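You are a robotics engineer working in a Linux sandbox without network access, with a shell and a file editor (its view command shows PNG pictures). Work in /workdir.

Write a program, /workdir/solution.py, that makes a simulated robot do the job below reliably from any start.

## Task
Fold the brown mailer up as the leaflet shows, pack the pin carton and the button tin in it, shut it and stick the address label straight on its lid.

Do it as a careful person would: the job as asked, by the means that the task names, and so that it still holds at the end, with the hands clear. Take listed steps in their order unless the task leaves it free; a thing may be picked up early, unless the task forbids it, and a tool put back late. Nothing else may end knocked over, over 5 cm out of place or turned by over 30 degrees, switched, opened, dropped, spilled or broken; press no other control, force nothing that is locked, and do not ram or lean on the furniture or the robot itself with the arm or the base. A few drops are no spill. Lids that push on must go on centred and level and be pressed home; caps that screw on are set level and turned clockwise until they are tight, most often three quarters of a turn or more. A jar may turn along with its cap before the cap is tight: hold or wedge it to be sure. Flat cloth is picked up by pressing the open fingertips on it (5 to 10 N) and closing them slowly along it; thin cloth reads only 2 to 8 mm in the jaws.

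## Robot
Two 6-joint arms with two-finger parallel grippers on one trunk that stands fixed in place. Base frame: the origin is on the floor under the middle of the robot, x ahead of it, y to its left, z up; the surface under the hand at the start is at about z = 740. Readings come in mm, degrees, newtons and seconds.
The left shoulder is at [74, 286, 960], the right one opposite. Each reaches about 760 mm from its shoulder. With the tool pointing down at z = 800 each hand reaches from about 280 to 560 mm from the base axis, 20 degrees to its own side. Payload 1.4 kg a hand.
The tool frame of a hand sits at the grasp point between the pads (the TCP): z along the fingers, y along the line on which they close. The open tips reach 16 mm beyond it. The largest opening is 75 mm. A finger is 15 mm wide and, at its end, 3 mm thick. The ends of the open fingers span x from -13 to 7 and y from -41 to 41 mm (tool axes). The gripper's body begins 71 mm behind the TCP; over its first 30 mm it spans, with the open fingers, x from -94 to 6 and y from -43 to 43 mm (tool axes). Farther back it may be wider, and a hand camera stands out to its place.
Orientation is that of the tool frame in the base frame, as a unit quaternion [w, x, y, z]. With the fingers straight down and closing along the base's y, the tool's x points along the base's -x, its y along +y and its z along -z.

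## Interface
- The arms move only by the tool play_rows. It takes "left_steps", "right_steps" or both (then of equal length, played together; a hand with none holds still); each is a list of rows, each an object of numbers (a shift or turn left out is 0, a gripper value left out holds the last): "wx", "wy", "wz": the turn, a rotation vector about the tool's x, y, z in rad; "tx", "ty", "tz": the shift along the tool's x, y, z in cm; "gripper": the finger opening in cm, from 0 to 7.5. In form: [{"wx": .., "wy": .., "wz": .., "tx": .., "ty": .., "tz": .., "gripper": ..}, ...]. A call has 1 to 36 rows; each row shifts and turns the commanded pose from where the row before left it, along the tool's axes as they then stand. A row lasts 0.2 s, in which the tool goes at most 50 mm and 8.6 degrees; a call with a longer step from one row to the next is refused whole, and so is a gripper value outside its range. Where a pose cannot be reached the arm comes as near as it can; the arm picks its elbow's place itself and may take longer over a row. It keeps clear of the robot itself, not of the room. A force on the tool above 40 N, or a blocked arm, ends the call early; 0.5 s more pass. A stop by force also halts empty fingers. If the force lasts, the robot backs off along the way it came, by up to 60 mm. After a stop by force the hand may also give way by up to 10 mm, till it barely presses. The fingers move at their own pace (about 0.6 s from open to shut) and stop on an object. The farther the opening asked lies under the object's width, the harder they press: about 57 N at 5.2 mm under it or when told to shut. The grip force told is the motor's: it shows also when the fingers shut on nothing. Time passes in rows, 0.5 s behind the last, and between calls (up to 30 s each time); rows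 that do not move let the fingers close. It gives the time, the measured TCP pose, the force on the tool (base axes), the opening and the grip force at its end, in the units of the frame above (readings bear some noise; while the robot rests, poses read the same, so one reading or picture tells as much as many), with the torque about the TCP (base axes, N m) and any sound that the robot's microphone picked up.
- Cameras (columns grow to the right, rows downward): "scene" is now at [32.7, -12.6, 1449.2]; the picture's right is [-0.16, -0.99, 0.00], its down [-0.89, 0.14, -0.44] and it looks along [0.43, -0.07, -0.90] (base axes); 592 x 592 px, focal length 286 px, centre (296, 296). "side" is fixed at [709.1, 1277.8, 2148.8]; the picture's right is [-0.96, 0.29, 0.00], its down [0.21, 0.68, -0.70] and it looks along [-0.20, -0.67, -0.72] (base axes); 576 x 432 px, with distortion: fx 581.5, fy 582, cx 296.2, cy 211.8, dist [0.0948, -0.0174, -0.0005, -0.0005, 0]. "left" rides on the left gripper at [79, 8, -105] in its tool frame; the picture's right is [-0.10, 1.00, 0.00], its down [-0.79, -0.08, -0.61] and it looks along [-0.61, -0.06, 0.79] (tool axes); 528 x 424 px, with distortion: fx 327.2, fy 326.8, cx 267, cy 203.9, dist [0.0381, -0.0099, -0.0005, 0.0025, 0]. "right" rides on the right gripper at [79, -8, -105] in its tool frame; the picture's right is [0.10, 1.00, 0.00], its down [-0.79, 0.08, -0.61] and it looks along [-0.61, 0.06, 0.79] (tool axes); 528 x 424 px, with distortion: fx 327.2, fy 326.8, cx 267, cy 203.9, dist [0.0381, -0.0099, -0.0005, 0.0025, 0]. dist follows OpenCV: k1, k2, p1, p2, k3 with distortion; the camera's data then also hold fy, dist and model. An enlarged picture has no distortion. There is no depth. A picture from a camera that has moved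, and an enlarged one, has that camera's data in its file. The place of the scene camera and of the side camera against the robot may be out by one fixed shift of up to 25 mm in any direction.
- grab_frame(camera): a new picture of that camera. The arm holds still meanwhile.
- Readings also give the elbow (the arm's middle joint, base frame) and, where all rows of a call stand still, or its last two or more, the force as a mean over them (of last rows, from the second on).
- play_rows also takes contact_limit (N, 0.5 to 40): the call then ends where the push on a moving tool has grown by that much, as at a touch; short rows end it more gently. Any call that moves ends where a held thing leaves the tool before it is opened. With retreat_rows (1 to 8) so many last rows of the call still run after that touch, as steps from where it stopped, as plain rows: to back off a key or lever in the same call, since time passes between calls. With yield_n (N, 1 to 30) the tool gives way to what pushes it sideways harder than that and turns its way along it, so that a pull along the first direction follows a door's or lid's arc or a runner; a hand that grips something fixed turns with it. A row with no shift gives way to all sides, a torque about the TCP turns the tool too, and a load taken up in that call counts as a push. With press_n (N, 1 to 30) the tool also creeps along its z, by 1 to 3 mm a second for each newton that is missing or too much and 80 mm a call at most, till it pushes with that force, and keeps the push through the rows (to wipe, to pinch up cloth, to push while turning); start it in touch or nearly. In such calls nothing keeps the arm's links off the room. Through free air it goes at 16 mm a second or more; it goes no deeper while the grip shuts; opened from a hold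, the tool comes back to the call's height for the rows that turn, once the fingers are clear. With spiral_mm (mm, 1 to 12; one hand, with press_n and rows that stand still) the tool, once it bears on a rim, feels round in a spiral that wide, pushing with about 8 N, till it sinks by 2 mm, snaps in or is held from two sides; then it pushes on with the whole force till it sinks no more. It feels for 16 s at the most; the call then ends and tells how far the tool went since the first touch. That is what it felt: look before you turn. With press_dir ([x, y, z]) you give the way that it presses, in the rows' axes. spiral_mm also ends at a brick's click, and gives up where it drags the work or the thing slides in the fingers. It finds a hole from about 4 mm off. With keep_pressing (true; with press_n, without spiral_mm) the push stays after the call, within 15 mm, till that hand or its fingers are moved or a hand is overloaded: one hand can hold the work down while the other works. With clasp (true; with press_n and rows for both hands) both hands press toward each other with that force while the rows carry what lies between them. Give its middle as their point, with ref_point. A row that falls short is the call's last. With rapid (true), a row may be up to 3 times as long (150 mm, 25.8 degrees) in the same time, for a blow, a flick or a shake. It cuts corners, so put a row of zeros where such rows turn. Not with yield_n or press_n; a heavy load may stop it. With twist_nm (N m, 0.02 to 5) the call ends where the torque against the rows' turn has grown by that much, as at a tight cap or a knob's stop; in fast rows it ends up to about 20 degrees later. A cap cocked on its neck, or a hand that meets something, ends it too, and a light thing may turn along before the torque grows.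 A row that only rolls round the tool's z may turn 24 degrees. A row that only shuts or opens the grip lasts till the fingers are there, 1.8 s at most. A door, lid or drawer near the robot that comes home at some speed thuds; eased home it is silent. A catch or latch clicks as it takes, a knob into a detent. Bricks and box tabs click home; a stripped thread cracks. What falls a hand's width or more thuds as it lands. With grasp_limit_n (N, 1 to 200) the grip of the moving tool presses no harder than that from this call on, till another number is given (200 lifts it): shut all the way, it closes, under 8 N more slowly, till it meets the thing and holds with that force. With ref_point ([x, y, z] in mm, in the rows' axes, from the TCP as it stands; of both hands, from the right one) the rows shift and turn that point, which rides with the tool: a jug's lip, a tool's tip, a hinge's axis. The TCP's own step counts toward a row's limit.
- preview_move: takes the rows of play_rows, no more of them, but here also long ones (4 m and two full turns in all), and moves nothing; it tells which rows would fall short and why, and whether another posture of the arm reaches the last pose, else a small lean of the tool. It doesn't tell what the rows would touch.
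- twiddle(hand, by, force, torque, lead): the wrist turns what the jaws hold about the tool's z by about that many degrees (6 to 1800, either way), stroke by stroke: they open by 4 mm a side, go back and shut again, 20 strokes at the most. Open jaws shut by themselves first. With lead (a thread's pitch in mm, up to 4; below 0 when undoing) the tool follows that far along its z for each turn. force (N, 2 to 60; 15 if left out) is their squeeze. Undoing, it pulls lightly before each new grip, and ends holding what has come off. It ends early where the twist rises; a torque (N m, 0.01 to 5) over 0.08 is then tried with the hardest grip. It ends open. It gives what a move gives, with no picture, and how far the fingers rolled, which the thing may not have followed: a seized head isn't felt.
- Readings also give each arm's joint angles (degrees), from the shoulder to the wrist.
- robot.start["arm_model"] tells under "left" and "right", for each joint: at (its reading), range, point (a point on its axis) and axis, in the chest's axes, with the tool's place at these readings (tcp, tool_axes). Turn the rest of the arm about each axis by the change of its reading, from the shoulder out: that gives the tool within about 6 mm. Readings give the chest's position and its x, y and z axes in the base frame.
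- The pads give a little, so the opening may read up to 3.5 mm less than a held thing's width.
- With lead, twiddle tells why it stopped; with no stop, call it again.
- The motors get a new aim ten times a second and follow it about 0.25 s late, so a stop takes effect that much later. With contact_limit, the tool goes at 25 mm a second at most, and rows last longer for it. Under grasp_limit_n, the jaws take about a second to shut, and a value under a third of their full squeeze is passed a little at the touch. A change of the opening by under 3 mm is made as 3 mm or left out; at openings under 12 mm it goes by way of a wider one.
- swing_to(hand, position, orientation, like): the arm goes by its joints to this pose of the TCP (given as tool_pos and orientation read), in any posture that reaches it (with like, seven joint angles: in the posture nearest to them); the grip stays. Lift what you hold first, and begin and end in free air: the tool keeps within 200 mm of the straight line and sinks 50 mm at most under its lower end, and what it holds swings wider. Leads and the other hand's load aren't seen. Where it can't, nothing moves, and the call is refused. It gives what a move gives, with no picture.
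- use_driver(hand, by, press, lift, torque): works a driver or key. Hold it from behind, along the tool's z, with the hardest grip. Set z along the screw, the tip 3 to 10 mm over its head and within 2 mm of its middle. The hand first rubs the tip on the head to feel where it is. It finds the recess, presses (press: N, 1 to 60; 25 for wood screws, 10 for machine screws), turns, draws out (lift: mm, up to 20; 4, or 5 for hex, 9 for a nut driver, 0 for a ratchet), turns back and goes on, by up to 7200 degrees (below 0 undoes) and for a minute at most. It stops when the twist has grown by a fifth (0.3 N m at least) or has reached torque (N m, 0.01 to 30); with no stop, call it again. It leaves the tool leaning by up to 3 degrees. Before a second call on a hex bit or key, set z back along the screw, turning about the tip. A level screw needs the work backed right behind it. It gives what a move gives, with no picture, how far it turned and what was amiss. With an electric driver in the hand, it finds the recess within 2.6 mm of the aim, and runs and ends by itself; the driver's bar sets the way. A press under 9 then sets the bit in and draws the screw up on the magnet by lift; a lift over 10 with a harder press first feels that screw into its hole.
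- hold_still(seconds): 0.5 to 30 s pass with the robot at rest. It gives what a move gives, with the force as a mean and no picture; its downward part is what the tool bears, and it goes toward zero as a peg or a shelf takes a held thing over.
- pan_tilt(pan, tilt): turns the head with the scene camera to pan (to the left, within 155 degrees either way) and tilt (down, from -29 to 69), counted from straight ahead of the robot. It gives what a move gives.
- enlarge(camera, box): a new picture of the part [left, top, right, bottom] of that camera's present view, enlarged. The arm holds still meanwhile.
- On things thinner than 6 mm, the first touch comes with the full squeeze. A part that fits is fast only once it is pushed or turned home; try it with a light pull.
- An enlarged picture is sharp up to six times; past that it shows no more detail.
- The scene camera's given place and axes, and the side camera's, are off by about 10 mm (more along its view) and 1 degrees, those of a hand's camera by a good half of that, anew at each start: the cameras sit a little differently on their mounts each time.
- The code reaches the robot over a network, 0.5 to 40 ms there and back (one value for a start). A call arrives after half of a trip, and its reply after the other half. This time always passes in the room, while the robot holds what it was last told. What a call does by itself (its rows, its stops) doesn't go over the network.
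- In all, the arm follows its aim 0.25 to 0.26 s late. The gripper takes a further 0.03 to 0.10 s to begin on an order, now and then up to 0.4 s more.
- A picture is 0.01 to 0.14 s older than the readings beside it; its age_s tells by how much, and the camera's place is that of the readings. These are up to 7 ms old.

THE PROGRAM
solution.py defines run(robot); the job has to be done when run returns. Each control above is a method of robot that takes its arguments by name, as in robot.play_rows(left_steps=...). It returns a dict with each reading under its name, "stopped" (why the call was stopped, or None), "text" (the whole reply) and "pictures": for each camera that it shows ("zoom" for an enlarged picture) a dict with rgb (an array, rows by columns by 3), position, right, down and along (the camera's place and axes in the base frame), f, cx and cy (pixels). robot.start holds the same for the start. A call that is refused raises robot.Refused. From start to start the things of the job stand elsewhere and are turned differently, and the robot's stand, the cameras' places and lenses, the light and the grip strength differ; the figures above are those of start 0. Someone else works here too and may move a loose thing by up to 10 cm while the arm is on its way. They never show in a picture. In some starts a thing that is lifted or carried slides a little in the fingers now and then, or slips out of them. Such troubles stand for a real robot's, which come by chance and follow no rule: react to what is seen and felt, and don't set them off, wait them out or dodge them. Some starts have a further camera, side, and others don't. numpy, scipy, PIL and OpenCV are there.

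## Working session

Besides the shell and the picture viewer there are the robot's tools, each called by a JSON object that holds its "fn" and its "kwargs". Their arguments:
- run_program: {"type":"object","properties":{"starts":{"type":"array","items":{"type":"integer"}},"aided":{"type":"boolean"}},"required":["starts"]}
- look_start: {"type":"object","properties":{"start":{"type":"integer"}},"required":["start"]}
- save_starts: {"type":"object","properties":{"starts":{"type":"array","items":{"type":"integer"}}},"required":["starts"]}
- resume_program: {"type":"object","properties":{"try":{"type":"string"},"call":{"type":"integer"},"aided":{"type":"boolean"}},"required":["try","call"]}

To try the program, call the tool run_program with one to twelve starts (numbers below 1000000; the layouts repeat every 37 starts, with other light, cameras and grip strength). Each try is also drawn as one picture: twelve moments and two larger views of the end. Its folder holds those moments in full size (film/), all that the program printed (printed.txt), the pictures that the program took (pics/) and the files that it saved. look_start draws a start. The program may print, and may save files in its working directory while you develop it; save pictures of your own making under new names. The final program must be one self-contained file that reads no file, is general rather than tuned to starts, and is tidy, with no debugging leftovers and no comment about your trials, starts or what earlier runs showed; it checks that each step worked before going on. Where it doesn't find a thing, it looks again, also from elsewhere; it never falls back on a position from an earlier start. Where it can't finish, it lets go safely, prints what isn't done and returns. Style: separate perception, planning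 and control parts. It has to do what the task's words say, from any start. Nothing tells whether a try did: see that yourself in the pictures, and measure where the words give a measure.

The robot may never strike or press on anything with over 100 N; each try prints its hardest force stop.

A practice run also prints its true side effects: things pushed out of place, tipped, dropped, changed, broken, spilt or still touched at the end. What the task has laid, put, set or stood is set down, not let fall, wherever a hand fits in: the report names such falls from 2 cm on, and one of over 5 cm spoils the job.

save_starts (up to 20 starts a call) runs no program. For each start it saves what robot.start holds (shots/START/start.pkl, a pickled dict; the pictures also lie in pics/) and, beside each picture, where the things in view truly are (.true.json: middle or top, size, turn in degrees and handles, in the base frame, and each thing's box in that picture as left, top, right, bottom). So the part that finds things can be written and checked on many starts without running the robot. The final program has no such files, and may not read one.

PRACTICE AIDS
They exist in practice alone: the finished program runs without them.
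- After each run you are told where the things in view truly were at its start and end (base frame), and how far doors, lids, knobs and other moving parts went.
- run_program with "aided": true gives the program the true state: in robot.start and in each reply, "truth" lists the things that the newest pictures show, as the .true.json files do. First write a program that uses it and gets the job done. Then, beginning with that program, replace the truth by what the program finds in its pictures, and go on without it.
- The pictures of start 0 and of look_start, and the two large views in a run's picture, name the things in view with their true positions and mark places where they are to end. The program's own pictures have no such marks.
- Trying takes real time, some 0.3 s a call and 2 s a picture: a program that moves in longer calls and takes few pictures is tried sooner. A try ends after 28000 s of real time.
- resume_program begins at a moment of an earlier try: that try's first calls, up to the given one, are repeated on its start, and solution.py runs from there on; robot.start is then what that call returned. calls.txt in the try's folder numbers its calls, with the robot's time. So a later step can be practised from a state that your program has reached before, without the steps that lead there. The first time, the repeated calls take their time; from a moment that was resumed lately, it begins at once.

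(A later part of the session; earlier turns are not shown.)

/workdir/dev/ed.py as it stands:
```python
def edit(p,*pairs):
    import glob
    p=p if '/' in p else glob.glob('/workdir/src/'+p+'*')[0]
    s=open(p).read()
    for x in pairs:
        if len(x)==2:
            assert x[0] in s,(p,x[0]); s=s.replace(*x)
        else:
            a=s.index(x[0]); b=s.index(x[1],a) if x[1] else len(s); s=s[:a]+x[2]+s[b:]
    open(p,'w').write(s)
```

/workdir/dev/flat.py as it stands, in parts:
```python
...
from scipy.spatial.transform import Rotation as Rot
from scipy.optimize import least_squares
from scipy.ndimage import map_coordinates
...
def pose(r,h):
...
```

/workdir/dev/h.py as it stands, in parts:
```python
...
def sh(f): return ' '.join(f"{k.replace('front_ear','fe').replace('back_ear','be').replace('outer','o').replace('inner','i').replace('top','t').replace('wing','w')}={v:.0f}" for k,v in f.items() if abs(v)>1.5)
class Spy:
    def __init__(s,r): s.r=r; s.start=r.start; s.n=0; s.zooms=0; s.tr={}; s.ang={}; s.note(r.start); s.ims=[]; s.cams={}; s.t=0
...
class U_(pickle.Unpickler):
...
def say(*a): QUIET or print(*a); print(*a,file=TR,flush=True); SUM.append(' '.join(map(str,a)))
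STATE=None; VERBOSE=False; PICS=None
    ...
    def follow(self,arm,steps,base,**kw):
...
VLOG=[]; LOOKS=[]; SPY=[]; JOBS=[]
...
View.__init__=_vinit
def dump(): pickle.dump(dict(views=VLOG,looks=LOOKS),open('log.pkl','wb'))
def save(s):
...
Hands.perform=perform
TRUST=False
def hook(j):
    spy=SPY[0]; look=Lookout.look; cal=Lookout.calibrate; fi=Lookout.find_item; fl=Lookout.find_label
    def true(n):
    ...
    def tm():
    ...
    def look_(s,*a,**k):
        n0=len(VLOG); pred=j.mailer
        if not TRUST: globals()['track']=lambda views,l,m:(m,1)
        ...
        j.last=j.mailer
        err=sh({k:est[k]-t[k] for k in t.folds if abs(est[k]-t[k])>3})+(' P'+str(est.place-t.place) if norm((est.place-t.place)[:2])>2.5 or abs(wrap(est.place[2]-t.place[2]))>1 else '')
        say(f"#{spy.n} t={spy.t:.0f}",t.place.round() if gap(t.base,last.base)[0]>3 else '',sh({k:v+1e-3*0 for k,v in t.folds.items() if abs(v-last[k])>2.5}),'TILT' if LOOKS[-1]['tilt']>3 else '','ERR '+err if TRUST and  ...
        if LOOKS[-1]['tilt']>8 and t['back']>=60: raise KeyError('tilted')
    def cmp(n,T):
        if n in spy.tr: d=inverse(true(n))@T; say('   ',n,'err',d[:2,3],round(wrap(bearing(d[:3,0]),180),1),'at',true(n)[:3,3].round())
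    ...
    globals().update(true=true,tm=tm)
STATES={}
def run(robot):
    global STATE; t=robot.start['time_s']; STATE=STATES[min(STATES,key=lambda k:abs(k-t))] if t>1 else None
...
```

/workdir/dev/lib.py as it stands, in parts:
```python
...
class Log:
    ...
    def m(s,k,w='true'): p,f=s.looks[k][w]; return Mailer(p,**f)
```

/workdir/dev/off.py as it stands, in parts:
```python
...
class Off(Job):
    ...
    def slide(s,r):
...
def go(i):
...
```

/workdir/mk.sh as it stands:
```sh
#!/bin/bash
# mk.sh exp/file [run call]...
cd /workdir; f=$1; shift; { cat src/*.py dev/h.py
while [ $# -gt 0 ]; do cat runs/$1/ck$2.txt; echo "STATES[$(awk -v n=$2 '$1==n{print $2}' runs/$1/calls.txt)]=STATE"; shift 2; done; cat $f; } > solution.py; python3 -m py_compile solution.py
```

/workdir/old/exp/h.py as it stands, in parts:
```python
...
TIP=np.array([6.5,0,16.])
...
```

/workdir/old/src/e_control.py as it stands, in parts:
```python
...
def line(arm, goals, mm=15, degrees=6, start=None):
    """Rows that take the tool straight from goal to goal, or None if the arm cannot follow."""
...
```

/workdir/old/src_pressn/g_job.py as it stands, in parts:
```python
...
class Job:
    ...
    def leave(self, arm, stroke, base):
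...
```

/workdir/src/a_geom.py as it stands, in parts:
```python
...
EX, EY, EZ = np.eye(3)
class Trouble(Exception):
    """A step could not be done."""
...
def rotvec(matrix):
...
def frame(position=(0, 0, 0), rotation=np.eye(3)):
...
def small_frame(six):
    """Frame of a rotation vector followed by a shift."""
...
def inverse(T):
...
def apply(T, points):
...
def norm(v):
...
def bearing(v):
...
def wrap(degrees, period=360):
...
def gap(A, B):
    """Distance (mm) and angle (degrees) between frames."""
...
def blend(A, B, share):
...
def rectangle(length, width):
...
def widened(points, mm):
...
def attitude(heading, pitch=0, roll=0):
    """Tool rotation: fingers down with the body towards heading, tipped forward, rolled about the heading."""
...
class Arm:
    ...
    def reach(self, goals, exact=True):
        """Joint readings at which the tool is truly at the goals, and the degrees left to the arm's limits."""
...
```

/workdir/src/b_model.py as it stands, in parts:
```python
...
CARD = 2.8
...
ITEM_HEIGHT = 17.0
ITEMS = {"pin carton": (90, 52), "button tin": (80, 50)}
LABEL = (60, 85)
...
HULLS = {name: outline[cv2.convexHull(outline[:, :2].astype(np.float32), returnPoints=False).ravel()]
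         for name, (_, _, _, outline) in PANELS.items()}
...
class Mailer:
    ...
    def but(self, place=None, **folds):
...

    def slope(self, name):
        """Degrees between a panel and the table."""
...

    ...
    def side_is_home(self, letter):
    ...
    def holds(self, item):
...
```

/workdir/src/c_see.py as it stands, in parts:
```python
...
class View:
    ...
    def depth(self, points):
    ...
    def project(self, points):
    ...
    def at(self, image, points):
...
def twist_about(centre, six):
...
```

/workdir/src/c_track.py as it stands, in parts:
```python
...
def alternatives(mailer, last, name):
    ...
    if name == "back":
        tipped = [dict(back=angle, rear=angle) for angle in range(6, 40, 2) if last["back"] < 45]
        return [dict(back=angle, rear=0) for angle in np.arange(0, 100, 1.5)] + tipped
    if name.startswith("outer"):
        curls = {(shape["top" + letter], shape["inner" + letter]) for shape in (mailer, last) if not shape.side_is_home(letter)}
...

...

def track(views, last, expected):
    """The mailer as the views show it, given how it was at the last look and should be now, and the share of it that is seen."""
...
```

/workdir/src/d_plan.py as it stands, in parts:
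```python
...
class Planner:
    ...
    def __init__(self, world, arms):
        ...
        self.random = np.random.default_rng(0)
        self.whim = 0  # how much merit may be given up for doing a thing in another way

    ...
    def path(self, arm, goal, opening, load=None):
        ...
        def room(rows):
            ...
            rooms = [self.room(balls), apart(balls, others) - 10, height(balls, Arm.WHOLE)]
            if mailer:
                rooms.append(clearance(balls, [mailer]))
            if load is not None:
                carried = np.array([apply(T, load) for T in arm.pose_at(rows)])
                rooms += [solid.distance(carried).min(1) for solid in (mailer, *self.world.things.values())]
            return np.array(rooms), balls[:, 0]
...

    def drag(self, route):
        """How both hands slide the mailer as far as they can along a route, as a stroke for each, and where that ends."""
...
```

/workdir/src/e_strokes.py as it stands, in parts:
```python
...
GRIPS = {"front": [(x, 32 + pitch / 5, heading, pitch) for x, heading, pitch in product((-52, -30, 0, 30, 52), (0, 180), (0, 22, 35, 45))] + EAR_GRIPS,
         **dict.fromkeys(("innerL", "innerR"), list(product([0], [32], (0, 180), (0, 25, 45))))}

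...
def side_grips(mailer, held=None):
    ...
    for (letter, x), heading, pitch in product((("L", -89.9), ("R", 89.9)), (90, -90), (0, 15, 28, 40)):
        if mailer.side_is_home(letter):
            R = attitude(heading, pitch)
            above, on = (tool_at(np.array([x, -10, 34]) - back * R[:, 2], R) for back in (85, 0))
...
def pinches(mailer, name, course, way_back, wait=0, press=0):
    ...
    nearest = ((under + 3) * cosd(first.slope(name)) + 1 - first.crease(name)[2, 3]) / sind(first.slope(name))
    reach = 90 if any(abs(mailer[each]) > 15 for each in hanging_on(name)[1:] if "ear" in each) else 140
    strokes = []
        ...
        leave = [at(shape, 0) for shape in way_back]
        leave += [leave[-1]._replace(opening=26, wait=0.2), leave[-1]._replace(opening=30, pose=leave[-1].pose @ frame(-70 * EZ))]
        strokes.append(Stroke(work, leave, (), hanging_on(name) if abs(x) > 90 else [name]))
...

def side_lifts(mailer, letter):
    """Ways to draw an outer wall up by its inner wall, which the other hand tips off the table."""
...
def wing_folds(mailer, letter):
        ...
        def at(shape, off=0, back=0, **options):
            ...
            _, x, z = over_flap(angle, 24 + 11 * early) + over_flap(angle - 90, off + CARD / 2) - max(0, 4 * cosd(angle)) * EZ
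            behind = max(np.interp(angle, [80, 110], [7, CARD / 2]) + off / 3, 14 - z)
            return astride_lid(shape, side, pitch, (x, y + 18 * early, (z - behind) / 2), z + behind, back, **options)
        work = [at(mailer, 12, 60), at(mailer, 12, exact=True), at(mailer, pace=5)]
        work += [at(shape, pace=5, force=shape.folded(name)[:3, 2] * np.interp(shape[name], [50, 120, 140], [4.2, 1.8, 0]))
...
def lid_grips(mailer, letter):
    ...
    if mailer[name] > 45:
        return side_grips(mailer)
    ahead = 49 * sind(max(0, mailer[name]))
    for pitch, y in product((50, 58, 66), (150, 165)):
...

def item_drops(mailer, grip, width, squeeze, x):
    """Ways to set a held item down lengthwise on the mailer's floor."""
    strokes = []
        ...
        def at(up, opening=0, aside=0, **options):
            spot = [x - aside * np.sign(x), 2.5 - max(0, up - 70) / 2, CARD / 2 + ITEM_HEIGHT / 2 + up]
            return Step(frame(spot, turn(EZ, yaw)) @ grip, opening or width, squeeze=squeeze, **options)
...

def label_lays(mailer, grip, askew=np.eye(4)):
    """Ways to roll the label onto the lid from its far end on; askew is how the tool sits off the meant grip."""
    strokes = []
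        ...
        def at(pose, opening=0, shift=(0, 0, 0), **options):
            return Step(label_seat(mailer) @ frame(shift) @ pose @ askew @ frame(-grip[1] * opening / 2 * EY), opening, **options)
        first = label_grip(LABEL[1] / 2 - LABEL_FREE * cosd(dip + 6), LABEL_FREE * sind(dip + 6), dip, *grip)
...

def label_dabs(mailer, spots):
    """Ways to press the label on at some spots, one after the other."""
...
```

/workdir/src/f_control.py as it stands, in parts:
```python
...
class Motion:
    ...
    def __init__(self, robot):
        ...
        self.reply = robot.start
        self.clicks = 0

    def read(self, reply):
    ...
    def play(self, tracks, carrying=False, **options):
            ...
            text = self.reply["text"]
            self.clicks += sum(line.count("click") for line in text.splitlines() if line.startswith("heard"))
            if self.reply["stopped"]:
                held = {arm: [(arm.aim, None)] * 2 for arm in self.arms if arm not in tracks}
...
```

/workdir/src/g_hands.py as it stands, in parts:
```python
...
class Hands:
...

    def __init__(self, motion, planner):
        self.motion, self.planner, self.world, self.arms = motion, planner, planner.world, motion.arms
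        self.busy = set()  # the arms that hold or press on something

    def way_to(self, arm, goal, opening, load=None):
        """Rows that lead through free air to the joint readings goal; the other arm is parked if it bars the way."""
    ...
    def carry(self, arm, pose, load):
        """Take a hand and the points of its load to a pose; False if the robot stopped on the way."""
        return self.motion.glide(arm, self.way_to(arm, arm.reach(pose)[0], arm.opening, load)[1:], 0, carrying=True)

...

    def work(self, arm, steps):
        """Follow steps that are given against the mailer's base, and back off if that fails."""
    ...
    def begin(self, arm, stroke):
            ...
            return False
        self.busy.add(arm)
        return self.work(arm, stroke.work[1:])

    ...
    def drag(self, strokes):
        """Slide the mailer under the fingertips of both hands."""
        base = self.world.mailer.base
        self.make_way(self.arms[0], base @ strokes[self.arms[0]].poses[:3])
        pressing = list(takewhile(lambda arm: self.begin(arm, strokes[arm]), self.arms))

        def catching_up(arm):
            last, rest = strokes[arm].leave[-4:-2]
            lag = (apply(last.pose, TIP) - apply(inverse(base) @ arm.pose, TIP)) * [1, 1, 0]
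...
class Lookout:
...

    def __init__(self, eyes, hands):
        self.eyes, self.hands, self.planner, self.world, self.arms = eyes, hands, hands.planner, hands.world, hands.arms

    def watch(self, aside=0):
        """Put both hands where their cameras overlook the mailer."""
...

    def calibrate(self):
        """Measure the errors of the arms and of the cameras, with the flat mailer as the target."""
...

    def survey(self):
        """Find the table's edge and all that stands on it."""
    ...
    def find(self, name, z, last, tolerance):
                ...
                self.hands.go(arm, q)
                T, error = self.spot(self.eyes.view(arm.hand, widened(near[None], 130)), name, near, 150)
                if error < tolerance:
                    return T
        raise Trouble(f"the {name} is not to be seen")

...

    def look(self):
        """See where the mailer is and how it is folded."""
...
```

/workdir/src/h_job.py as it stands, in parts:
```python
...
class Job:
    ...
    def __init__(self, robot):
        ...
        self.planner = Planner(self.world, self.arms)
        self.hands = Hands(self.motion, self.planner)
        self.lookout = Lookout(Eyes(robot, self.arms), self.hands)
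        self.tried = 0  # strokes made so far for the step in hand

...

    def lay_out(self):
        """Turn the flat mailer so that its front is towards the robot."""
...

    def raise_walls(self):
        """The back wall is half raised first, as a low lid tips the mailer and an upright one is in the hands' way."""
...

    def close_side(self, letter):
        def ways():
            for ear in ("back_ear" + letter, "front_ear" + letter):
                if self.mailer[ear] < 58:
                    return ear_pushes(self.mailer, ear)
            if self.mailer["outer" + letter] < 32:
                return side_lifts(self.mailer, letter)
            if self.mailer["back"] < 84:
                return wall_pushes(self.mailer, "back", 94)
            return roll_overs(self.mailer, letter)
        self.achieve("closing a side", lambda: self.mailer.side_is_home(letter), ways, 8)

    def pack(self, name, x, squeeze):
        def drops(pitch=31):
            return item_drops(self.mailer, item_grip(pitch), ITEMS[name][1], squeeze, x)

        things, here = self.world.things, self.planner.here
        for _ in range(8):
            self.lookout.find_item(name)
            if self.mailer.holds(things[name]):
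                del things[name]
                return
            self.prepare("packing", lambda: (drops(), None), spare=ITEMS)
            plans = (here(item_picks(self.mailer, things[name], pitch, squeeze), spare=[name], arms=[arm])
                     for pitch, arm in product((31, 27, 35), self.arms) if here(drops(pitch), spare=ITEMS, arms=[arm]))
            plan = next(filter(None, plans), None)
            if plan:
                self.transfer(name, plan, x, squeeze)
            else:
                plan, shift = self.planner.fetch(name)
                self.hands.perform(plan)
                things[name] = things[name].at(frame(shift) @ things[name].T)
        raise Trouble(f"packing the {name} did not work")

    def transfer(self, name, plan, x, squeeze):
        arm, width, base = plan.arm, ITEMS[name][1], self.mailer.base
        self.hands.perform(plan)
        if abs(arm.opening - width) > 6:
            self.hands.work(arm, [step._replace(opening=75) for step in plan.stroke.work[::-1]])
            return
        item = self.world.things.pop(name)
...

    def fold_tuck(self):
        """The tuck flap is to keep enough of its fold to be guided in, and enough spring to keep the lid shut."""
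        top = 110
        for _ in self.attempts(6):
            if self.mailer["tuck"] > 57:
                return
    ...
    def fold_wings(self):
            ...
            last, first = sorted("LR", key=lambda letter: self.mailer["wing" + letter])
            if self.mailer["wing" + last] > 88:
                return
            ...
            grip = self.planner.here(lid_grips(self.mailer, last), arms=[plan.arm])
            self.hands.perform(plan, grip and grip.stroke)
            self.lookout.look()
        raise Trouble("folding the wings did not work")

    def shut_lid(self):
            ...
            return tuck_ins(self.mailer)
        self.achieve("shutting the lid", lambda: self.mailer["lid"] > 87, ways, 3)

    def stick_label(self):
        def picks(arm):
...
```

```bash
cd /workdir && python3 - <<'E'
exec(open('dev/ed.py').read())
edit('a',("from scipy.optimize import least_squares","from scipy.optimize import least_squares, minimize"))
edit('c_track',('''        tipped = [dict(back=angle, rear=angle) for angle in range(6, 40, 2) if last["back"] < 45]
        return [dict(back=angle, rear=0) for angle in np.arange(0, 100, 1.5)] + tipped
''','''        tipped = [dict(back=angle, rear=angle, lid=0) for angle in range(6, 40, 2) if last["back"] < 45]
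        return [dict(back=angle, rear=0, lid=0) for angle in np.arange(0, 100, 1.5)] + tipped
'''),('''def track(views''','''def displaced(views, mailer):
    """The mailer at another place if the views clearly show that it has been moved, else as it is."""
    before = support(views, mailer)
    moved = fit_shape(views, relocate(views, mailer), {}, (4, 3))
    clear = support(views, moved) > before + 40 and shares_seen(views, moved)["base"] > 0.62
    return moved if clear and moved.offset(mailer) > 4 else mailer


def track(views'''))
open('src/c_track.py','a').write('''

# =========================================================================== perception: things under and in the hand

def likeness(view, name):
    """For each pixel, from -1 to 1, how much it looks like a thing rather than like its surroundings."""
    own = looks_like(view, name)[1]
    if name in ITEMS:
        return np.where(own, 1, 0.3 - 1.3 * np.maximum(view.table, view.card))
    return 2.0 * cv2.morphologyEx(own.astype(np.uint8), cv2.MORPH_CLOSE, np.ones((7, 7))) - 1


def row_sums(view, image):
    return np.cumsum(np.pad((image * view.free)[1:-1, 1:-1], 1), 1, float)


def sum_within(view, sums, corners):
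    """Sum of an image, given by its row_sums, over what a convex solid covers of a view; it is taken round the outline."""
    hull = cv2.convexHull(view.project(corners).astype(np.float32))[:, 0]
    steps = (np.roll(hull, -1, 0) - hull) / 40
    pixels = hull + (np.arange(40)[:, None, None] + 0.5) * steps - [0.5, 0]
    return (map_coordinates(sums, pixels.T[::-1], order=1, mode="nearest").T * steps[:, 1]).sum()


def fit_thing(views, name, T, spreads):
    """The frame near T at which the views show a thing, and the share of its outline that it fills there.

    spreads tells how unsure T is: degrees about its axes, then mm along them.
    """
    outline, half = rectangle(*ITEMS.get(name, LABEL)), (name in ITEMS) * ITEM_HEIGHT / 2 * EZ
    corners, spreads = np.vstack([outline - half, outline + half]), np.r_[np.radians(spreads[:3]), spreads[3:]]
    freedoms = np.diag(spreads)[spreads > 0]
    likenesses, areas = [row_sums(view, likeness(view, name)) for view in views], [row_sums(view, 1) for view in views]

    def total(images, values):
        points = apply(T @ small_frame(values @ freedoms), corners)
        return sum(sum_within(view, sums, points) * (view.depth(T[:3, 3]) / view.f) ** 2 for view, sums in zip(views, images))

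    values = np.zeros(len(freedoms))
    for size in (1, -0.3):
        simplex = values + size * np.eye(len(values) + 1)[:, 1:]
        values = minimize(lambda each: 12 * each @ each - total(likenesses, each), values, method="Nelder-Mead",
                          options=dict(initial_simplex=simplex, xatol=0.01, fatol=0.5)).x
    return T @ small_frame(values @ freedoms), (1 + total(likenesses, values) / (total(areas, values) + 100)) / 2
''')
edit('b',('''    def slope(self, name):''','''    def offset(self, other):
        """How far at most the base's corners lie from those of another mailer."""
        return norm(apply(self.base, HULLS["base"]) - apply(other.base, HULLS["base"])).max()

    def slope(self, name):'''))
edit('f',("        self.clicks = 0\n",""),('''            self.clicks += sum(line.count("click") for line in text.splitlines() if line.startswith("heard"))
''',''))
edit('d',('''        if mailer:
            room = np.minimum(room, clearance(balls, [mailer]))
        free =''','''        if mailer:
            room = np.minimum(room, clearance(balls, [mailer]))
        if self.other(arm) in self.busy:
            room = np.minimum(room, apart(balls, self.other(arm).standing) - 10)
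        free ='''),('''        self.whim = 0  # how much''','''        self.busy = set()  # the arms that hold or press on something
        self.whim = 0  # how much'''))
edit('e',('''         **dict.fromkeys(("innerL"''','''         "back": list(product((-112, 112), [122], (0, 180), (10, 28, 45))),
         **dict.fromkeys(("innerL"'''),('''    reach = 90 if any(''','''    reach = 120 if any('''),
('''        if mailer.side_is_home(letter):
            R = attitude(heading, pitch)''','''        if mailer.side_is_home(letter) and mailer["tuck"] < 25:
            R = attitude(heading, pitch)'''),
('''def side_lifts(''','''def back_settings(mailer):
    """Ways to stand the back wall so that its ears lie low and its wings still let the inner walls pass."""
    upright = mailer.but(back=88 - mailer["lid"] / 2)
    return with_holds(mailer, pinches(mailer, "back", [upright], [upright], 2), 200)


def side_lifts('''),
('''            behind = max(np.interp(angle, [80, 110], [7, CARD / 2]) + off / 3, 14 - z)''','''            behind = max(np.interp(angle, [100, 125], [13, CARD / 2]) + off / 3, 14 - z)'''),
('''        work = [at(mailer, 12, 60), at(mailer, 12, exact=True), at(mailer, pace=5)]''','''        work = [at(mailer, 18, 60), at(mailer, 18, exact=True), at(mailer, pace=5)]'''),
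('''        return side_grips(mailer)
    ahead''','''        return wall_holds(mailer, mailer)
    ahead'''),
('''def item_drops(mailer, grip, width, squeeze, x):
    """Ways to set a held item down lengthwise on the mailer's floor."""''','''def item_drops(mailer, grip, width, squeeze, x, floor=0):
    """Ways to set a held item down lengthwise in the mailer, on a floor of that height."""'''),
("CARD / 2 + ITEM_HEIGHT / 2 + up]","CARD / 2 + ITEM_HEIGHT / 2 + floor + up]"),
('''def label_lays(mailer, grip, askew=np.eye(4)):
    """Ways to roll the label onto the lid from its far end on; askew is how the tool sits off the meant grip."""''',
'''def label_lays(mailer, grip):
    """Ways to roll the label onto the lid from its far end on."""'''),("pose @ askew @ frame","pose @ frame"),
('''def label_dabs(''','''def squaring(mailer, label):
    """The move that brings the far edge of a label that is held over the lid level, and square above its place."""
    seat, end = mailer.base @ label_seat(mailer), LABEL[1] / 2 * EY
    shift = (apply(seat, end) - apply(label, end)) * [1, 1, 0]
    return twist_about(apply(label, end), np.r_[np.cross(label[:3, 0], seat[:3, 0]), shift])


def label_dabs('''))
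edit('g',('''    def __init__(self, motion, planner):''','    def way_to','''    def __init__(self, motion, eyes, planner):
        self.motion, self.eyes, self.planner = motion, eyes, planner
        self.world, self.arms, self.busy = planner.world, planner.arms, planner.busy

'''),
('''        return self.motion.glide(arm, self.way_to(arm, arm.reach(pose)[0], arm.opening, load)[1:], 0, carrying=True)''',
'''        self.busy.add(arm)
        return self.motion.glide(arm, self.way_to(arm, arm.reach(pose)[0], arm.opening, load)[1:], 0, carrying=True)'''),
('    def work(self','    def drag(self','''    def let_go(self):
        for arm in sorted(self.busy, key=lambda arm: -arm.pose[2, 3]):
            self.back_off(arm)

    def work(self, arm, steps, move=np.eye(4)):
        """Follow steps that are given against the mailer's base, displaced by a move, and back off if that fails."""
        done = self.motion.follow(arm, steps, move @ self.world.mailer.base)
        if not done:
            self.back_off(arm)
        return done

    def mailer_stays(self, arm):
        """Glance at the mailer before a hand touches it; False if it has been moved by more than a stroke can allow for."""
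        before = self.world.mailer
        views = [self.eyes.view("scene", widened(before.corners, 110)), self.eyes.view(arm.hand)]
        self.world.mailer = displaced(views, before)
        return self.world.mailer.offset(before) < 18

    def begin(self, arm, stroke, check=None):
        """Bring a hand to a stroke's first step and, if check agrees there, do its work; if False, the hand is clear."""
        try:
            self.travel(arm, arm.reach(self.world.mailer.base @ stroke.poses[0])[0], stroke.openings[0])
        except Trouble:
            return False
        if check and not check(arm):
            return False
        self.busy.add(arm)
        return self.work(arm, stroke.work[1:])

    def finish(self, arm, stroke, move=np.eye(4)):
        done = self.work(arm, stroke.leave, move)
        self.busy.discard(arm)
        return done

    def perform(self, plan, steadying=None, check=None):
        """Do a stroke, with the other hand holding the mailer or out of the way; False if it was broken off.

        The working hand does the hold steadying, if that is given, until the other one has taken hold.
        check tells a hand that has come near whether its goal is still in place, if that is not the mailer.
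        """
        world, before, (arm, stroke, helper, hold) = self.world, self.world.mailer, plan
        check = check or self.mailer_stays

        def expect(step):
            folds = step.shape.folds if step.shape else {}
            world.mailer = world.mailer.but(**{name: angle for name, angle in folds.items() if angle != before[name]})

        self.make_way(helper or arm, before.base @ (hold or stroke).poses)
        if steadying and not self.begin(arm, steadying, check):
            return False
        held = not hold or self.begin(helper, hold, check)
        if steadying:
            self.finish(arm, steadying)
        if not held:
            return False
        if hold:
            expect(hold.work[-1])
        pressed = hold and len(hold.footing)
        done = self.begin(arm, stroke, None if pressed else check) and self.finish(arm, stroke)
        if done:
            expect(stroke.leave[-1])
        if hold:
            self.make_way(helper, before.base @ hold.poses)
            self.finish(helper, hold)
            expect(hold.leave[-1])
        world.mailer = world.mailer.but(heel=0)
        return done

'''),
("takewhile(lambda arm: self.begin(arm, strokes[arm]), self.arms))","takewhile(lambda arm: self.begin(arm, strokes[arm], self.mailer_stays), self.arms))"),
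('''        base = self.world.mailer.base
        self.make_way(self.arms[0], base @ strokes[self.arms[0]].poses[:3])
''','''        self.make_way(self.arms[0], self.world.mailer.base @ strokes[self.arms[0]].poses[:3])
'''),
('''
        def catching_up''','''        base = self.world.mailer.base

        def catching_up'''),
('''    def __init__(self, eyes, hands):''','    def watch','''    def __init__(self, hands):
        self.eyes, self.hands, self.planner, self.world, self.arms = hands.eyes, hands, hands.planner, hands.world, hands.arms
        self.seen = None  # the mailer at the last look

'''),
('''    def calibrate(self):''','    def survey','''    def aim_fixed_cameras(self):
        """Set the fixed cameras by the flat mailer; gives how far (mm) it was from where the scene camera expected it."""
        mailer, before = self.world.mailer, self.eyes.fixed["scene"]
        for name in self.eyes.fixed:
            self.eyes.fixed[name] = mailer.base @ self.sight_blank(name, 130)[0]
        return norm(apply(before @ inverse(self.eyes.fixed["scene"]), mailer.corners)[:, :2] - mailer.corners[:, :2]).mean()

    def blank_in_scene(self):
        """The flat mailer as the scene camera sees it."""
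        view = self.eyes.view("scene", widened(self.world.mailer.corners, 130))
        return locate([view], self.world.mailer, 130, 0)[0]

    def calibrate(self):
        """Measure the errors of the arms and of the cameras, with the flat mailer as the target, which has to lie still."""
        world = self.world
        for _ in range(3):
            self.watch()
            world.mailer = self.find_blank()
            self.hands.park(self.arms[1])
            before = self.blank_in_scene()
            self.measure_arms()
            if self.blank_in_scene().offset(before) < 12:
                break
        for name in self.eyes.fixed:
            self.eyes.fixed[name] = world.mailer.base @ self.sight_blank(name, 60)[0]
        self.seen = world.mailer

    def measure_arms(self):
        world, sightings = self.world, []
        for arm in self.arms:
            for count, q in enumerate(self.planner.round_trip(arm, apply(world.mailer.base, 50 * EY), 12)):
                self.hands.travel(arm, q)
                camera, spread = self.sight_blank(arm.hand, 90 if count < 4 else 45)
                if spread is not None:
                    sightings.append(Sighting(arm, arm.q, arm.way, camera, spread))
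                    if count in (0, 3):
                        world.mailer = calibrate(self.arms, sightings, world.mailer)
            self.hands.park(arm)
        world.mailer = calibrate(self.arms, sightings, world.mailer)

'''),
('    def aim_fixed_cameras','    def blank_in_scene',''),
('''                T, error = self.spot(self.eyes.view(arm.hand, widened(near[None], 130)), name, near, 150)
                if error < tolerance:
                    return T
''','''                view = self.eyes.view(arm.hand, widened(near[None], 130))
                T, error = self.spot(view, name, near, 150)
                if error < tolerance:
                    return fit_thing([view], name, T, [0, 0, 3, 5, 5, 0])[0] if name in ITEMS else T
'''),
('    def look(self):','','''    def still_at(self, arm, name, T):
        """Whether a hand that has come near a thing sees it where it was."""
        seen, share = fit_thing([self.eyes.view(arm.hand, widened(T[None, :3, 3], 110))], name, T, [0, 0, 8, 15, 15, 0])
        far, angle = gap(T, seen)
        return share > 0.6 and far < (9 if name in ITEMS else 16) and angle < 9

    def grip_on(self, arm, name, grip):
        """The tool's frame against the item that it holds, which may have slid between the fingers."""
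        view = self.eyes.view(arm.hand)
        seen, share = fit_thing([view], name, arm.pose @ inverse(grip), [0, 5, 0, 8, 1, 4])
        return inverse(seen) @ arm.pose if share > 0.6 else grip

    def label_in(self, arm, grip):
        """Frame of the label that a hand holds over the mailer, or None if it is not there."""
        world, T = self.world, arm.pose @ inverse(peeled(0, 0, *grip))
        points = widened(np.vstack([world.mailer.corners, T[:3, 3]]), 40)
        views = [self.eyes.view(camera, points) for camera in self.eyes.lenses if camera != arm.hand]
        box = fit_shape(views, world.mailer, {}, (4, 3, 2))
        T, share = fit_thing(views, "label", T, [6, 3, 6, 8, 8, 5])
        return world.mailer.base @ inverse(box.base) @ T if share > 0.6 else None

    def label_on_lid(self):
        """Frame of the label against its place on the lid, or None if it is not seen there."""
        seat = self.world.mailer.base @ label_seat(self.world.mailer)
        views = [self.eyes.view(camera, widened(seat[None, :3, 3], 110)) for camera in self.eyes.lenses]
        T, share = fit_thing(views, "label", seat, [0, 0, 8, 15, 15, 2])
        return inverse(seat) @ T if share > 0.6 else None

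    def look(self):
        """See where the mailer is and how it is folded; if it is not made out, look again from elsewhere."""
        world, around, best = self.world, 60, (0.6, None)
        for aside in (0, 20, -25, 35, 0):
            self.watch(aside)
            views = [self.eyes.view(camera, widened(world.mailer.corners, around)) for camera in self.eyes.lenses]
            mailer, share = track(views, self.seen, world.mailer)
            if share > 0.75 and mailer.offset(world.mailer) < 70 and around == 60:
                best = share, mailer
                break
            if share > 0.6:
                best, world.mailer, around = max(best, (share, mailer), key=lambda each: each[0]), world.mailer.but(mailer.place), 60
            else:
                world.mailer, around = locate(views, world.mailer, 240, 180)[0], 220 if around == 60 else 60
        if best[1] is None:
            raise Trouble("the mailer cannot be made out")
        self.seen = world.mailer = best[1]
'''))
edit('h',('''        self.hands = Hands(self.motion, self.planner)
        self.lookout = Lookout(Eyes(robot, self.arms), self.hands)
''','''        self.hands = Hands(self.motion, Eyes(robot, self.arms), self.planner)
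        self.lookout = Lookout(self.hands)
        self.packed = []  # the corners of the items in the mailer, against its base
'''),
('    def lay_out','    def raise_walls','''    def set_up(self):
        self.lookout.calibrate()
        self.lookout.survey()
        self.lookout.look()

    def lay_out(self):
        """Turn the flat mailer so that its front is about towards the robot; later steps slide it on as they need."""
        for _ in self.attempts(6):
            route = self.planner.route(front_folds(self.mailer.but(front=45), [59]))
            if route is None or norm((route[-1] - route[0]) * [1, 1, 3]) < 70:
                return
            self.slide(route)

'''),
('    def close_side','    def fold_tuck','''    def close_side(self, letter):
        def ways():
            for ear in ("back_ear" + letter, "front_ear" + letter):
                if self.mailer[ear] < 58:
                    return ear_pushes(self.mailer, ear)
            if self.mailer["outer" + letter] < 32:
                return side_lifts(self.mailer, letter)
            lean = self.mailer["back"] + self.mailer["lid"] / 2
            loose = not any(map(self.mailer.side_is_home, "LR"))
            if loose and not 84.5 < lean < 90 and not {self.tried - 2, self.tried - 1} <= settings:
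                settings.add(self.tried)
                return back_settings(self.mailer)
            return roll_overs(self.mailer, letter)
        settings = set()
        self.achieve("closing a side", lambda: self.mailer.side_is_home(letter), ways, 10)

    def pack(self, name, x, squeeze):
        """Set an item down in the mailer, x to the right of its middle, holding it with a force of squeeze."""
        def drops(pitch=31):
            return item_drops(self.mailer, item_grip(pitch), ITEMS[name][1], squeeze, x)

        def in_place(arm):
            return confirmed or self.lookout.still_at(arm, name, things[name].T)

        things, here = self.world.things, self.planner.here
        for attempt in self.attempts(8):
            before = things[name]
            self.lookout.find_item(name)
            confirmed = attempt > 0 and gap(before.T, things[name].T)[0] < 5
            if self.mailer.holds(things[name]):
                item = things.pop(name)
                self.packed.append(apply(inverse(self.mailer.base) @ item.T, item.outline))
                return
            self.prepare("packing", lambda: (drops(), None), spare=ITEMS)
            plans = (here(item_picks(self.mailer, things[name], pitch, squeeze), spare=[name], arms=[arm])
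                     for pitch, arm in product((31, 27, 35), self.arms) if here(drops(pitch), spare=ITEMS, arms=[arm]))
            pick = next(filter(None, plans), None)
            if not pick:
                plan, shift = self.planner.fetch(name)
                if self.hands.perform(plan, check=in_place):
                    things[name] = things[name].at(frame(shift) @ things[name].T)
            elif self.hands.perform(pick, check=in_place):
                self.transfer(name, pick, x, squeeze)
        raise Trouble(f"packing the {name} did not work")

    def transfer(self, name, pick, x, squeeze):
        """Carry an item that has been picked up into the mailer; if that cannot be done, put it back."""
        def holding():
            return abs(arm.opening - width) < 6

        def load():
            return apply(inverse(grip), item.outline - ITEM_HEIGHT / 2 * EZ)

        def dropping():
            plan = self.planner.here(item_drops(self.mailer, grip, width, squeeze, x, floor), spare=ITEMS, arms=[arm])
            return plan and plan.stroke

        arm, width, base, item = pick.arm, ITEMS[name][1], self.mailer.base, self.world.things.pop(name)
        grip = inverse(item.T) @ base @ pick.stroke.work[-1].pose
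        floor = ITEM_HEIGHT * any((corners[:, 0] * np.sign(x)).max() > 4 for corners in self.packed)
        try:
            for _ in range(4):
                drop = holding() and dropping()
                if drop and self.hands.carry(arm, self.mailer.base @ drop.poses[0], load()) and self.hands.mailer_stays(arm):
                    grip = self.lookout.grip_on(arm, name, grip)
                    drop = dropping() or drop
                    if holding() and self.motion.follow(arm, [step._replace(opening=0) for step in drop.work], self.mailer.base):
                        item = item.at(arm.pose @ inverse(grip))
                        self.hands.finish(arm, drop)
                        return
        finally:
            if arm in self.hands.busy and holding() or gap(arm.aimed, base @ pick.stroke.poses[-1])[0] < 5:
                self.hands.carry(arm, base @ pick.stroke.poses[-1], load())
                self.motion.follow(arm, pick.stroke.work[::-1], base)
            elif arm in self.hands.busy:
                item = item.at(frame(np.r_[arm.pose[:2, 3], item.T[2, 3]], item.T[:3, :3]))
            self.hands.busy.discard(arm)
            self.world.things[name] = item

'''),
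('''            self.hands.perform(plan, grip and grip.stroke)
            self.lookout.look()
        raise Trouble("folding the wings did not work")''','''            self.hands.perform(plan, grip and grip.stroke)
            self.lookout.look()
        if min(self.mailer["wingL"], self.mailer["wingR"]) < 85:
            raise Trouble("folding the wings did not work")'''),
('''self.mailer["wing" + last] > 88''','''self.mailer["wing" + last] > 90'''),
('''lambda: self.mailer["lid"] > 87, ways, 3)''','''lambda: self.mailer["lid"] > 87, ways, 5)'''),
('    def stick_label','','''    def take_label(self):
        """Peel the label off its feeder; gives the hand's grip on it and the plan for pressing it on, or None."""
        def picks(arm):
            plans = {grip: self.planner.here(label_picks(self.mailer, label, grip), spare=["feeder"], arms=[arm])
                     for grip in LABEL_GRIPS}
            return {grip: plan for grip, plan in plans.items() if plan}

        def ways():
            lays.update({lay: grip for grip in grips for lay in label_lays(self.mailer, grip)})
            return label_dabs(self.mailer, [(0, 22)]), list(lays)

        def in_place(arm):
            return self.tried > 0 and gap(before, label)[0] < 5 or self.lookout.still_at(arm, "label", label)

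        before = self.world.label
        self.lookout.find_label()
        label, lays = self.world.label, {}
        arm = max(self.arms, key=lambda arm: len(picks(arm)))
        grips = picks(arm)
        if not grips:
            raise Trouble("the label is out of reach")
        plan = self.prepare("sticking the label on", ways, arms=[self.planner.other(arm)])
        pick = picks(arm).get(lays[plan.hold])
        return (lays[plan.hold], plan) if pick and self.hands.perform(pick, check=in_place) else None

    def lay_label(self, grip, plan):
        """Bring the held label square over its place, lay it on and press it, and let go; False if it is not in the hand."""
        presser, press, arm, lay = plan
        move, load = np.eye(4), TIP + [[-30, 0, LABEL_FREE], [30, 0, LABEL_FREE]]
        for _ in range(3):
            self.hands.make_way(arm, self.mailer.base @ lay.poses)
            if self.hands.carry(arm, self.mailer.base @ lay.poses[0], load) and self.hands.mailer_stays(arm):
                break
        self.hands.travel(presser, self.planner.vantage(presser, 20))
        for _ in range(5):
            self.motion.follow(arm, [lay.work[1]._replace(exact=False)], move @ self.mailer.base)
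            label = self.lookout.label_in(arm, grip)
            if label is None:
                self.hands.back_off(arm)
                return False
            more = squaring(self.mailer, label)
            far, angle = gap(label, more @ label)
            if far < 4 and angle < 1.2:
                break
            move = blend(move, more @ move, 0.8)
        if self.hands.work(arm, lay.work[2:], move):
            pressing = self.hands.begin(presser, press)
            self.hands.finish(arm, lay, move)
            if pressing:
                self.hands.finish(presser, press)
        return True

    def stick_label(self):
        spots = list(product((-18, 18), (34, 17, 0, -17, -35)))
        for self.tried in self.attempts(4):
            if self.lookout.label_on_lid() is None:
                taken = self.take_label()
                if taken:
                    self.lay_label(*taken)
                self.lookout.look()
            elif self.hands.perform(self.prepare("pressing the label on", lambda: (label_dabs(self.mailer, spots), None))):
                self.lookout.look()
                label = self.lookout.label_on_lid()
                if label is not None and abs(bearing(label[:3, 0])) < 6:
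                    return
                break
        raise Trouble("the label does not lie straight on the lid")

    def stand_clear(self):
        self.hands.let_go()
        for arm in self.arms:
            self.hands.go(arm, self.planner.parked(arm))

    def steps(self):
        """What is to be done, in the leaflet's order."""
        return {
            "finding the things": self.set_up,
            "laying the mailer out": self.lay_out,
            "raising the front and back walls": self.raise_walls,
            "turning the ears in": self.turn_ears,
            "closing the left side": lambda: self.close_side("L"),
            "closing the right side": lambda: self.close_side("R"),
            "packing the button tin": lambda: self.pack("button tin", 34, 12),
            "packing the pin carton": lambda: self.pack("pin carton", -32, 6),
            "folding the tuck flap": self.fold_tuck,
            "folding the wings": self.fold_wings,
            "shutting the lid": self.shut_lid,
            "sticking the label on": self.stick_label,
            "seeing that the lid stays shut": self.shut_lid,
        }


def run(robot):
    job, troubles = Job(robot), (Trouble, robot.Refused)
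    left = job.steps()
    try:
        for name, step in list(left.items()):
            try:
                step()
            except troubles:
                job.hands.let_go()
                if job.lookout.seen:
                    job.lookout.look()
                step()
            del left[name]
    except troubles as trouble:
        print(f"Stopped: {trouble}. Not done: {', '.join(left)}.")
    try:
        job.stand_clear()
    except troubles as trouble:
        print(f"The hands are not parked: {trouble}.")
'''))
edit('h',('''        top = 110
''','''        top = 110
        self.lookout.look()
'''))
edit('dev/h.py',("TRUST=False\n","TRUST=True\n"),
("n0=len(VLOG); pred=j.mailer","n0=len(VLOG); pred=j.mailer; del QLOG[:]"),
("err=sh({k:est[k]-t[k] for k in t.folds if abs(est[k]-t[k])>3})","err=sh({k:est[k]-t[k] for k in t.folds if abs(est[k]-t[k])>(7 if 'ear' in k else 4)})"),
("'ERR '+err if TRUST and err else '')","'ERR '+err if TRUST and err else '',QLOG if len(QLOG)>1 or QLOG[0]<.8 else '')"),
("        if LOOKS[-1]['tilt']>8 and t['back']>=60: raise KeyError('tilted')\n",""),
("    print(re.sub(r'\\.(?=[ \\]])'","""    lb=spy.tr.get('address label')
    if lb and OLD.get('lb',lb['centre']+[lb['yaw']])!=lb['centre']+[lb['yaw']]: T=iB@true('address label'); o+=f" LB={T[:3,3].round()},{bearing(T[:3,0]):.0f},{lb['tilt']}"
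    if lb: OLD['lb']=lb['centre']+[lb['yaw']]
    print(re.sub(r'\\.(?=[ \\]])'"""),
("STATES={}\n","""STATES={}; run0=run
def tell(*a): print(*a,file=TR,flush=True)
_tk=track
def track(*a): m,q=_tk(*a); QLOG.append(round(q,2)); return m,q
_dp=displaced
def displaced(v,m):
    r=_dp(v,m); t=tm() if SPY[0].tr else r
    if r is not m or t.offset(m)>6: say('   glance',v[0].k,'moved',round(r.offset(m)),'true',round(t.offset(m)),'left',round(t.offset(r)))
    return r
_ft=fit_thing; FITS=[]
def fit_thing(v,n,T,s):
    R,q=_ft(v,n,T,s); d=inverse(T)@R; k='address label' if n=='label' else n; e=''
    FITS.append(dict(views=[x.k for x in v],Ts=[x.T for x in v],name=n,T=T,s=s,true=true(k) if k in SPY[0].tr else None))
    if k in SPY[0].tr: E=inverse(true(k))@R; e=f"err {E[:3,3]} {wrap(bearing(E[:3,0]),180):.1f} tilt {SPY[0].tr[k]['tilt']}"
    say('   fit',n,v[0].k,'d',d[:3,3],np.degrees(rotvec(d)),f'q={q:.2f}',e); return R,q
_ti=Trouble.__init__
def _tinit(s,*a): Exception.__init__(s,*a); print('TROUBLE',SPY[0].n,*a); tell('TROUBLE',*a)
Trouble.__init__=_tinit
def whole(job,spy,first=0,last=99):
    st=dict(list(job.steps().items())[first:last]); J=Job
    class Fake:
        def __getattr__(s,k): globals()['Job']=J; return getattr(job,k)
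        def steps(s): globals()['Job']=J; return st
    globals()['Job']=lambda r:Fake(); run0(spy.r)
    if spy.tr: m=spy.mailer(); iB=inverse(tm().base); print('END',sh(m.folds),*[f"{n[-6:]} {(iB@true(n))[:3,3].round()} {bearing((iB@true(n))[:3,0]):.0f}" for n in ('address label',*ITEMS)])
"""),("dict(views=VLOG,looks=LOOKS)","dict(views=VLOG,looks=LOOKS,fits=FITS)"))
E
cat > exp/s1.py <<'E'
QUIET=True
def main(j,spy): whole(j,spy)
E
cat > exp/l2.py <<'E'
def label_seat(m): return frame([0,-20,CARD/2+0.2]) if 0 else frame([0,0,ITEM_HEIGHT+CARD/2+.3])
def main(j,spy):
    if not STATE: j.set_up(); j.lay_out()
    whole(j,spy,6,8); whole(j,spy,11,12)
E
./mk.sh exp/l2.py; cat dev/off.py
```

```text
exec(open('/workdir/dev/lib.py').read())
class Fake:
    def __init__(s,st): s.start=st
class FM(Motion):
    rows=0
    def play(s,tracks,carrying=False,**o):
        for a,t in tracks.items():
            a.aim=np.array(t[-1][0]); a.q=a.aim.copy()
            if t[-1][1] is not None: a.opening=s.asked[a.hand]=t[-1][1]
            if o.get('grasp_limit_n') in (6,12) and a.opening==0: a.opening=51
        s.rows+=len(t)+3; return True
Lookout.look=lambda s,*a,**k:s.watch()
def _fi(s,n): s.hands.go(s.arms[0],s.planner.looks_down(s.arms[0],s.world.things[n].T[:3,3],(240,290))[0])
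def _fl(s): s.hands.go(s.arms[1],s.planner.looks_down(s.arms[1],s.world.label[:3,3],(240,290))[0])
Lookout.find_item,Lookout.find_label=_fi,_fl
OUT=[]; _pf=Hands.perform
def perform(s,plan,*a,**k):
    r=_pf(s,plan); OUT.append(plan.arm.hand[0]); m=s.world.mailer
    if plan.hold and 'front' in plan.hold.touches: s.world.mailer=m.but(front=min(m['front'],90))
    return r
Hands.perform=perform
class Off(Job):
    def __init__(s,i):
        Job.__init__(s,Fake(shot(i))); s.motion.__class__=FM; s.world.__dict__.update(offline(i)[0].__dict__); OUT.clear(); s.out=OUT
        for a in s.arms: s.hands.park(a)
    def slide(s,r):
        Job.slide(s,r); p=s.mailer.place; s.out.append(f'({p[0]:.0f},{p[1]:.0f},{wrap(p[2]):.0f})')
def go(i):
    j=Off(i); t=time.process_time()
    try:
        for n,f in (('',j.lay_out),('W',j.raise_walls),('E',j.turn_ears),('S',lambda:[j.close_side(c) for c in 'LR']),('P',lambda:[j.pack('button tin',34,12),j.pack('pin carton',-32,6)]),
                ('Wi',lambda:[j.fold_tuck(),j.fold_wings()]),('T',j.shut_lid),('L',j.stick_label)):
            j.out.append(' '+n+':'); f()
    except Exception as e:
        j.out.append(' FAIL '+repr(e)); pickle.dump((j.mailer.place,j.mailer.folds,[a.aim for a in j.arms]),open(f'/tmp/fail{i}.pkl','wb'))
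        if not isinstance(e,Trouble): import traceback; traceback.print_exc()
    print(i,''.join(j.out),f'sim {j.motion.rows*.2:.0f} cpu {time.process_time()-t:.0f}',flush=True)
if __name__=='__main__':
    from multiprocessing import Pool
    Pool(2).map(go,[int(a) for a in sys.argv[1:]] or range(37),1)
```

```bash
cd /workdir && ls && wc -l src/*.py && cat mk.sh && cat exp/l2.py && cat exp/s1.py
```

```text
__pycache__
dev
exp
mk.sh
off.txt
old
pics
runs
shots
solution.py
src
start0
   339 src/a_geom.py
   166 src/b_model.py
   354 src/c_see.py
   167 src/c_track.py
   415 src/d_plan.py
   575 src/e_strokes.py
   175 src/f_control.py
   311 src/g_hands.py
   321 src/h_job.py
  2823 total
#!/bin/bash
# mk.sh exp/file [run call]...
cd /workdir; f=$1; shift; { cat src/*.py dev/h.py
while [ $# -gt 0 ]; do cat runs/$1/ck$2.txt; echo "STATES[$(awk -v n=$2 '$1==n{print $2}' runs/$1/calls.txt)]=STATE"; shift 2; done; cat $f; } > solution.py; python3 -m py_compile solution.py
def label_seat(m): return frame([0,-20,CARD/2+0.2]) if 0 else frame([0,0,ITEM_HEIGHT+CARD/2+.3])
def main(j,spy):
    if not STATE: j.set_up(); j.lay_out()
    whole(j,spy,6,8); whole(j,spy,11,12)
QUIET=True
def main(j,spy): whole(j,spy)
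```

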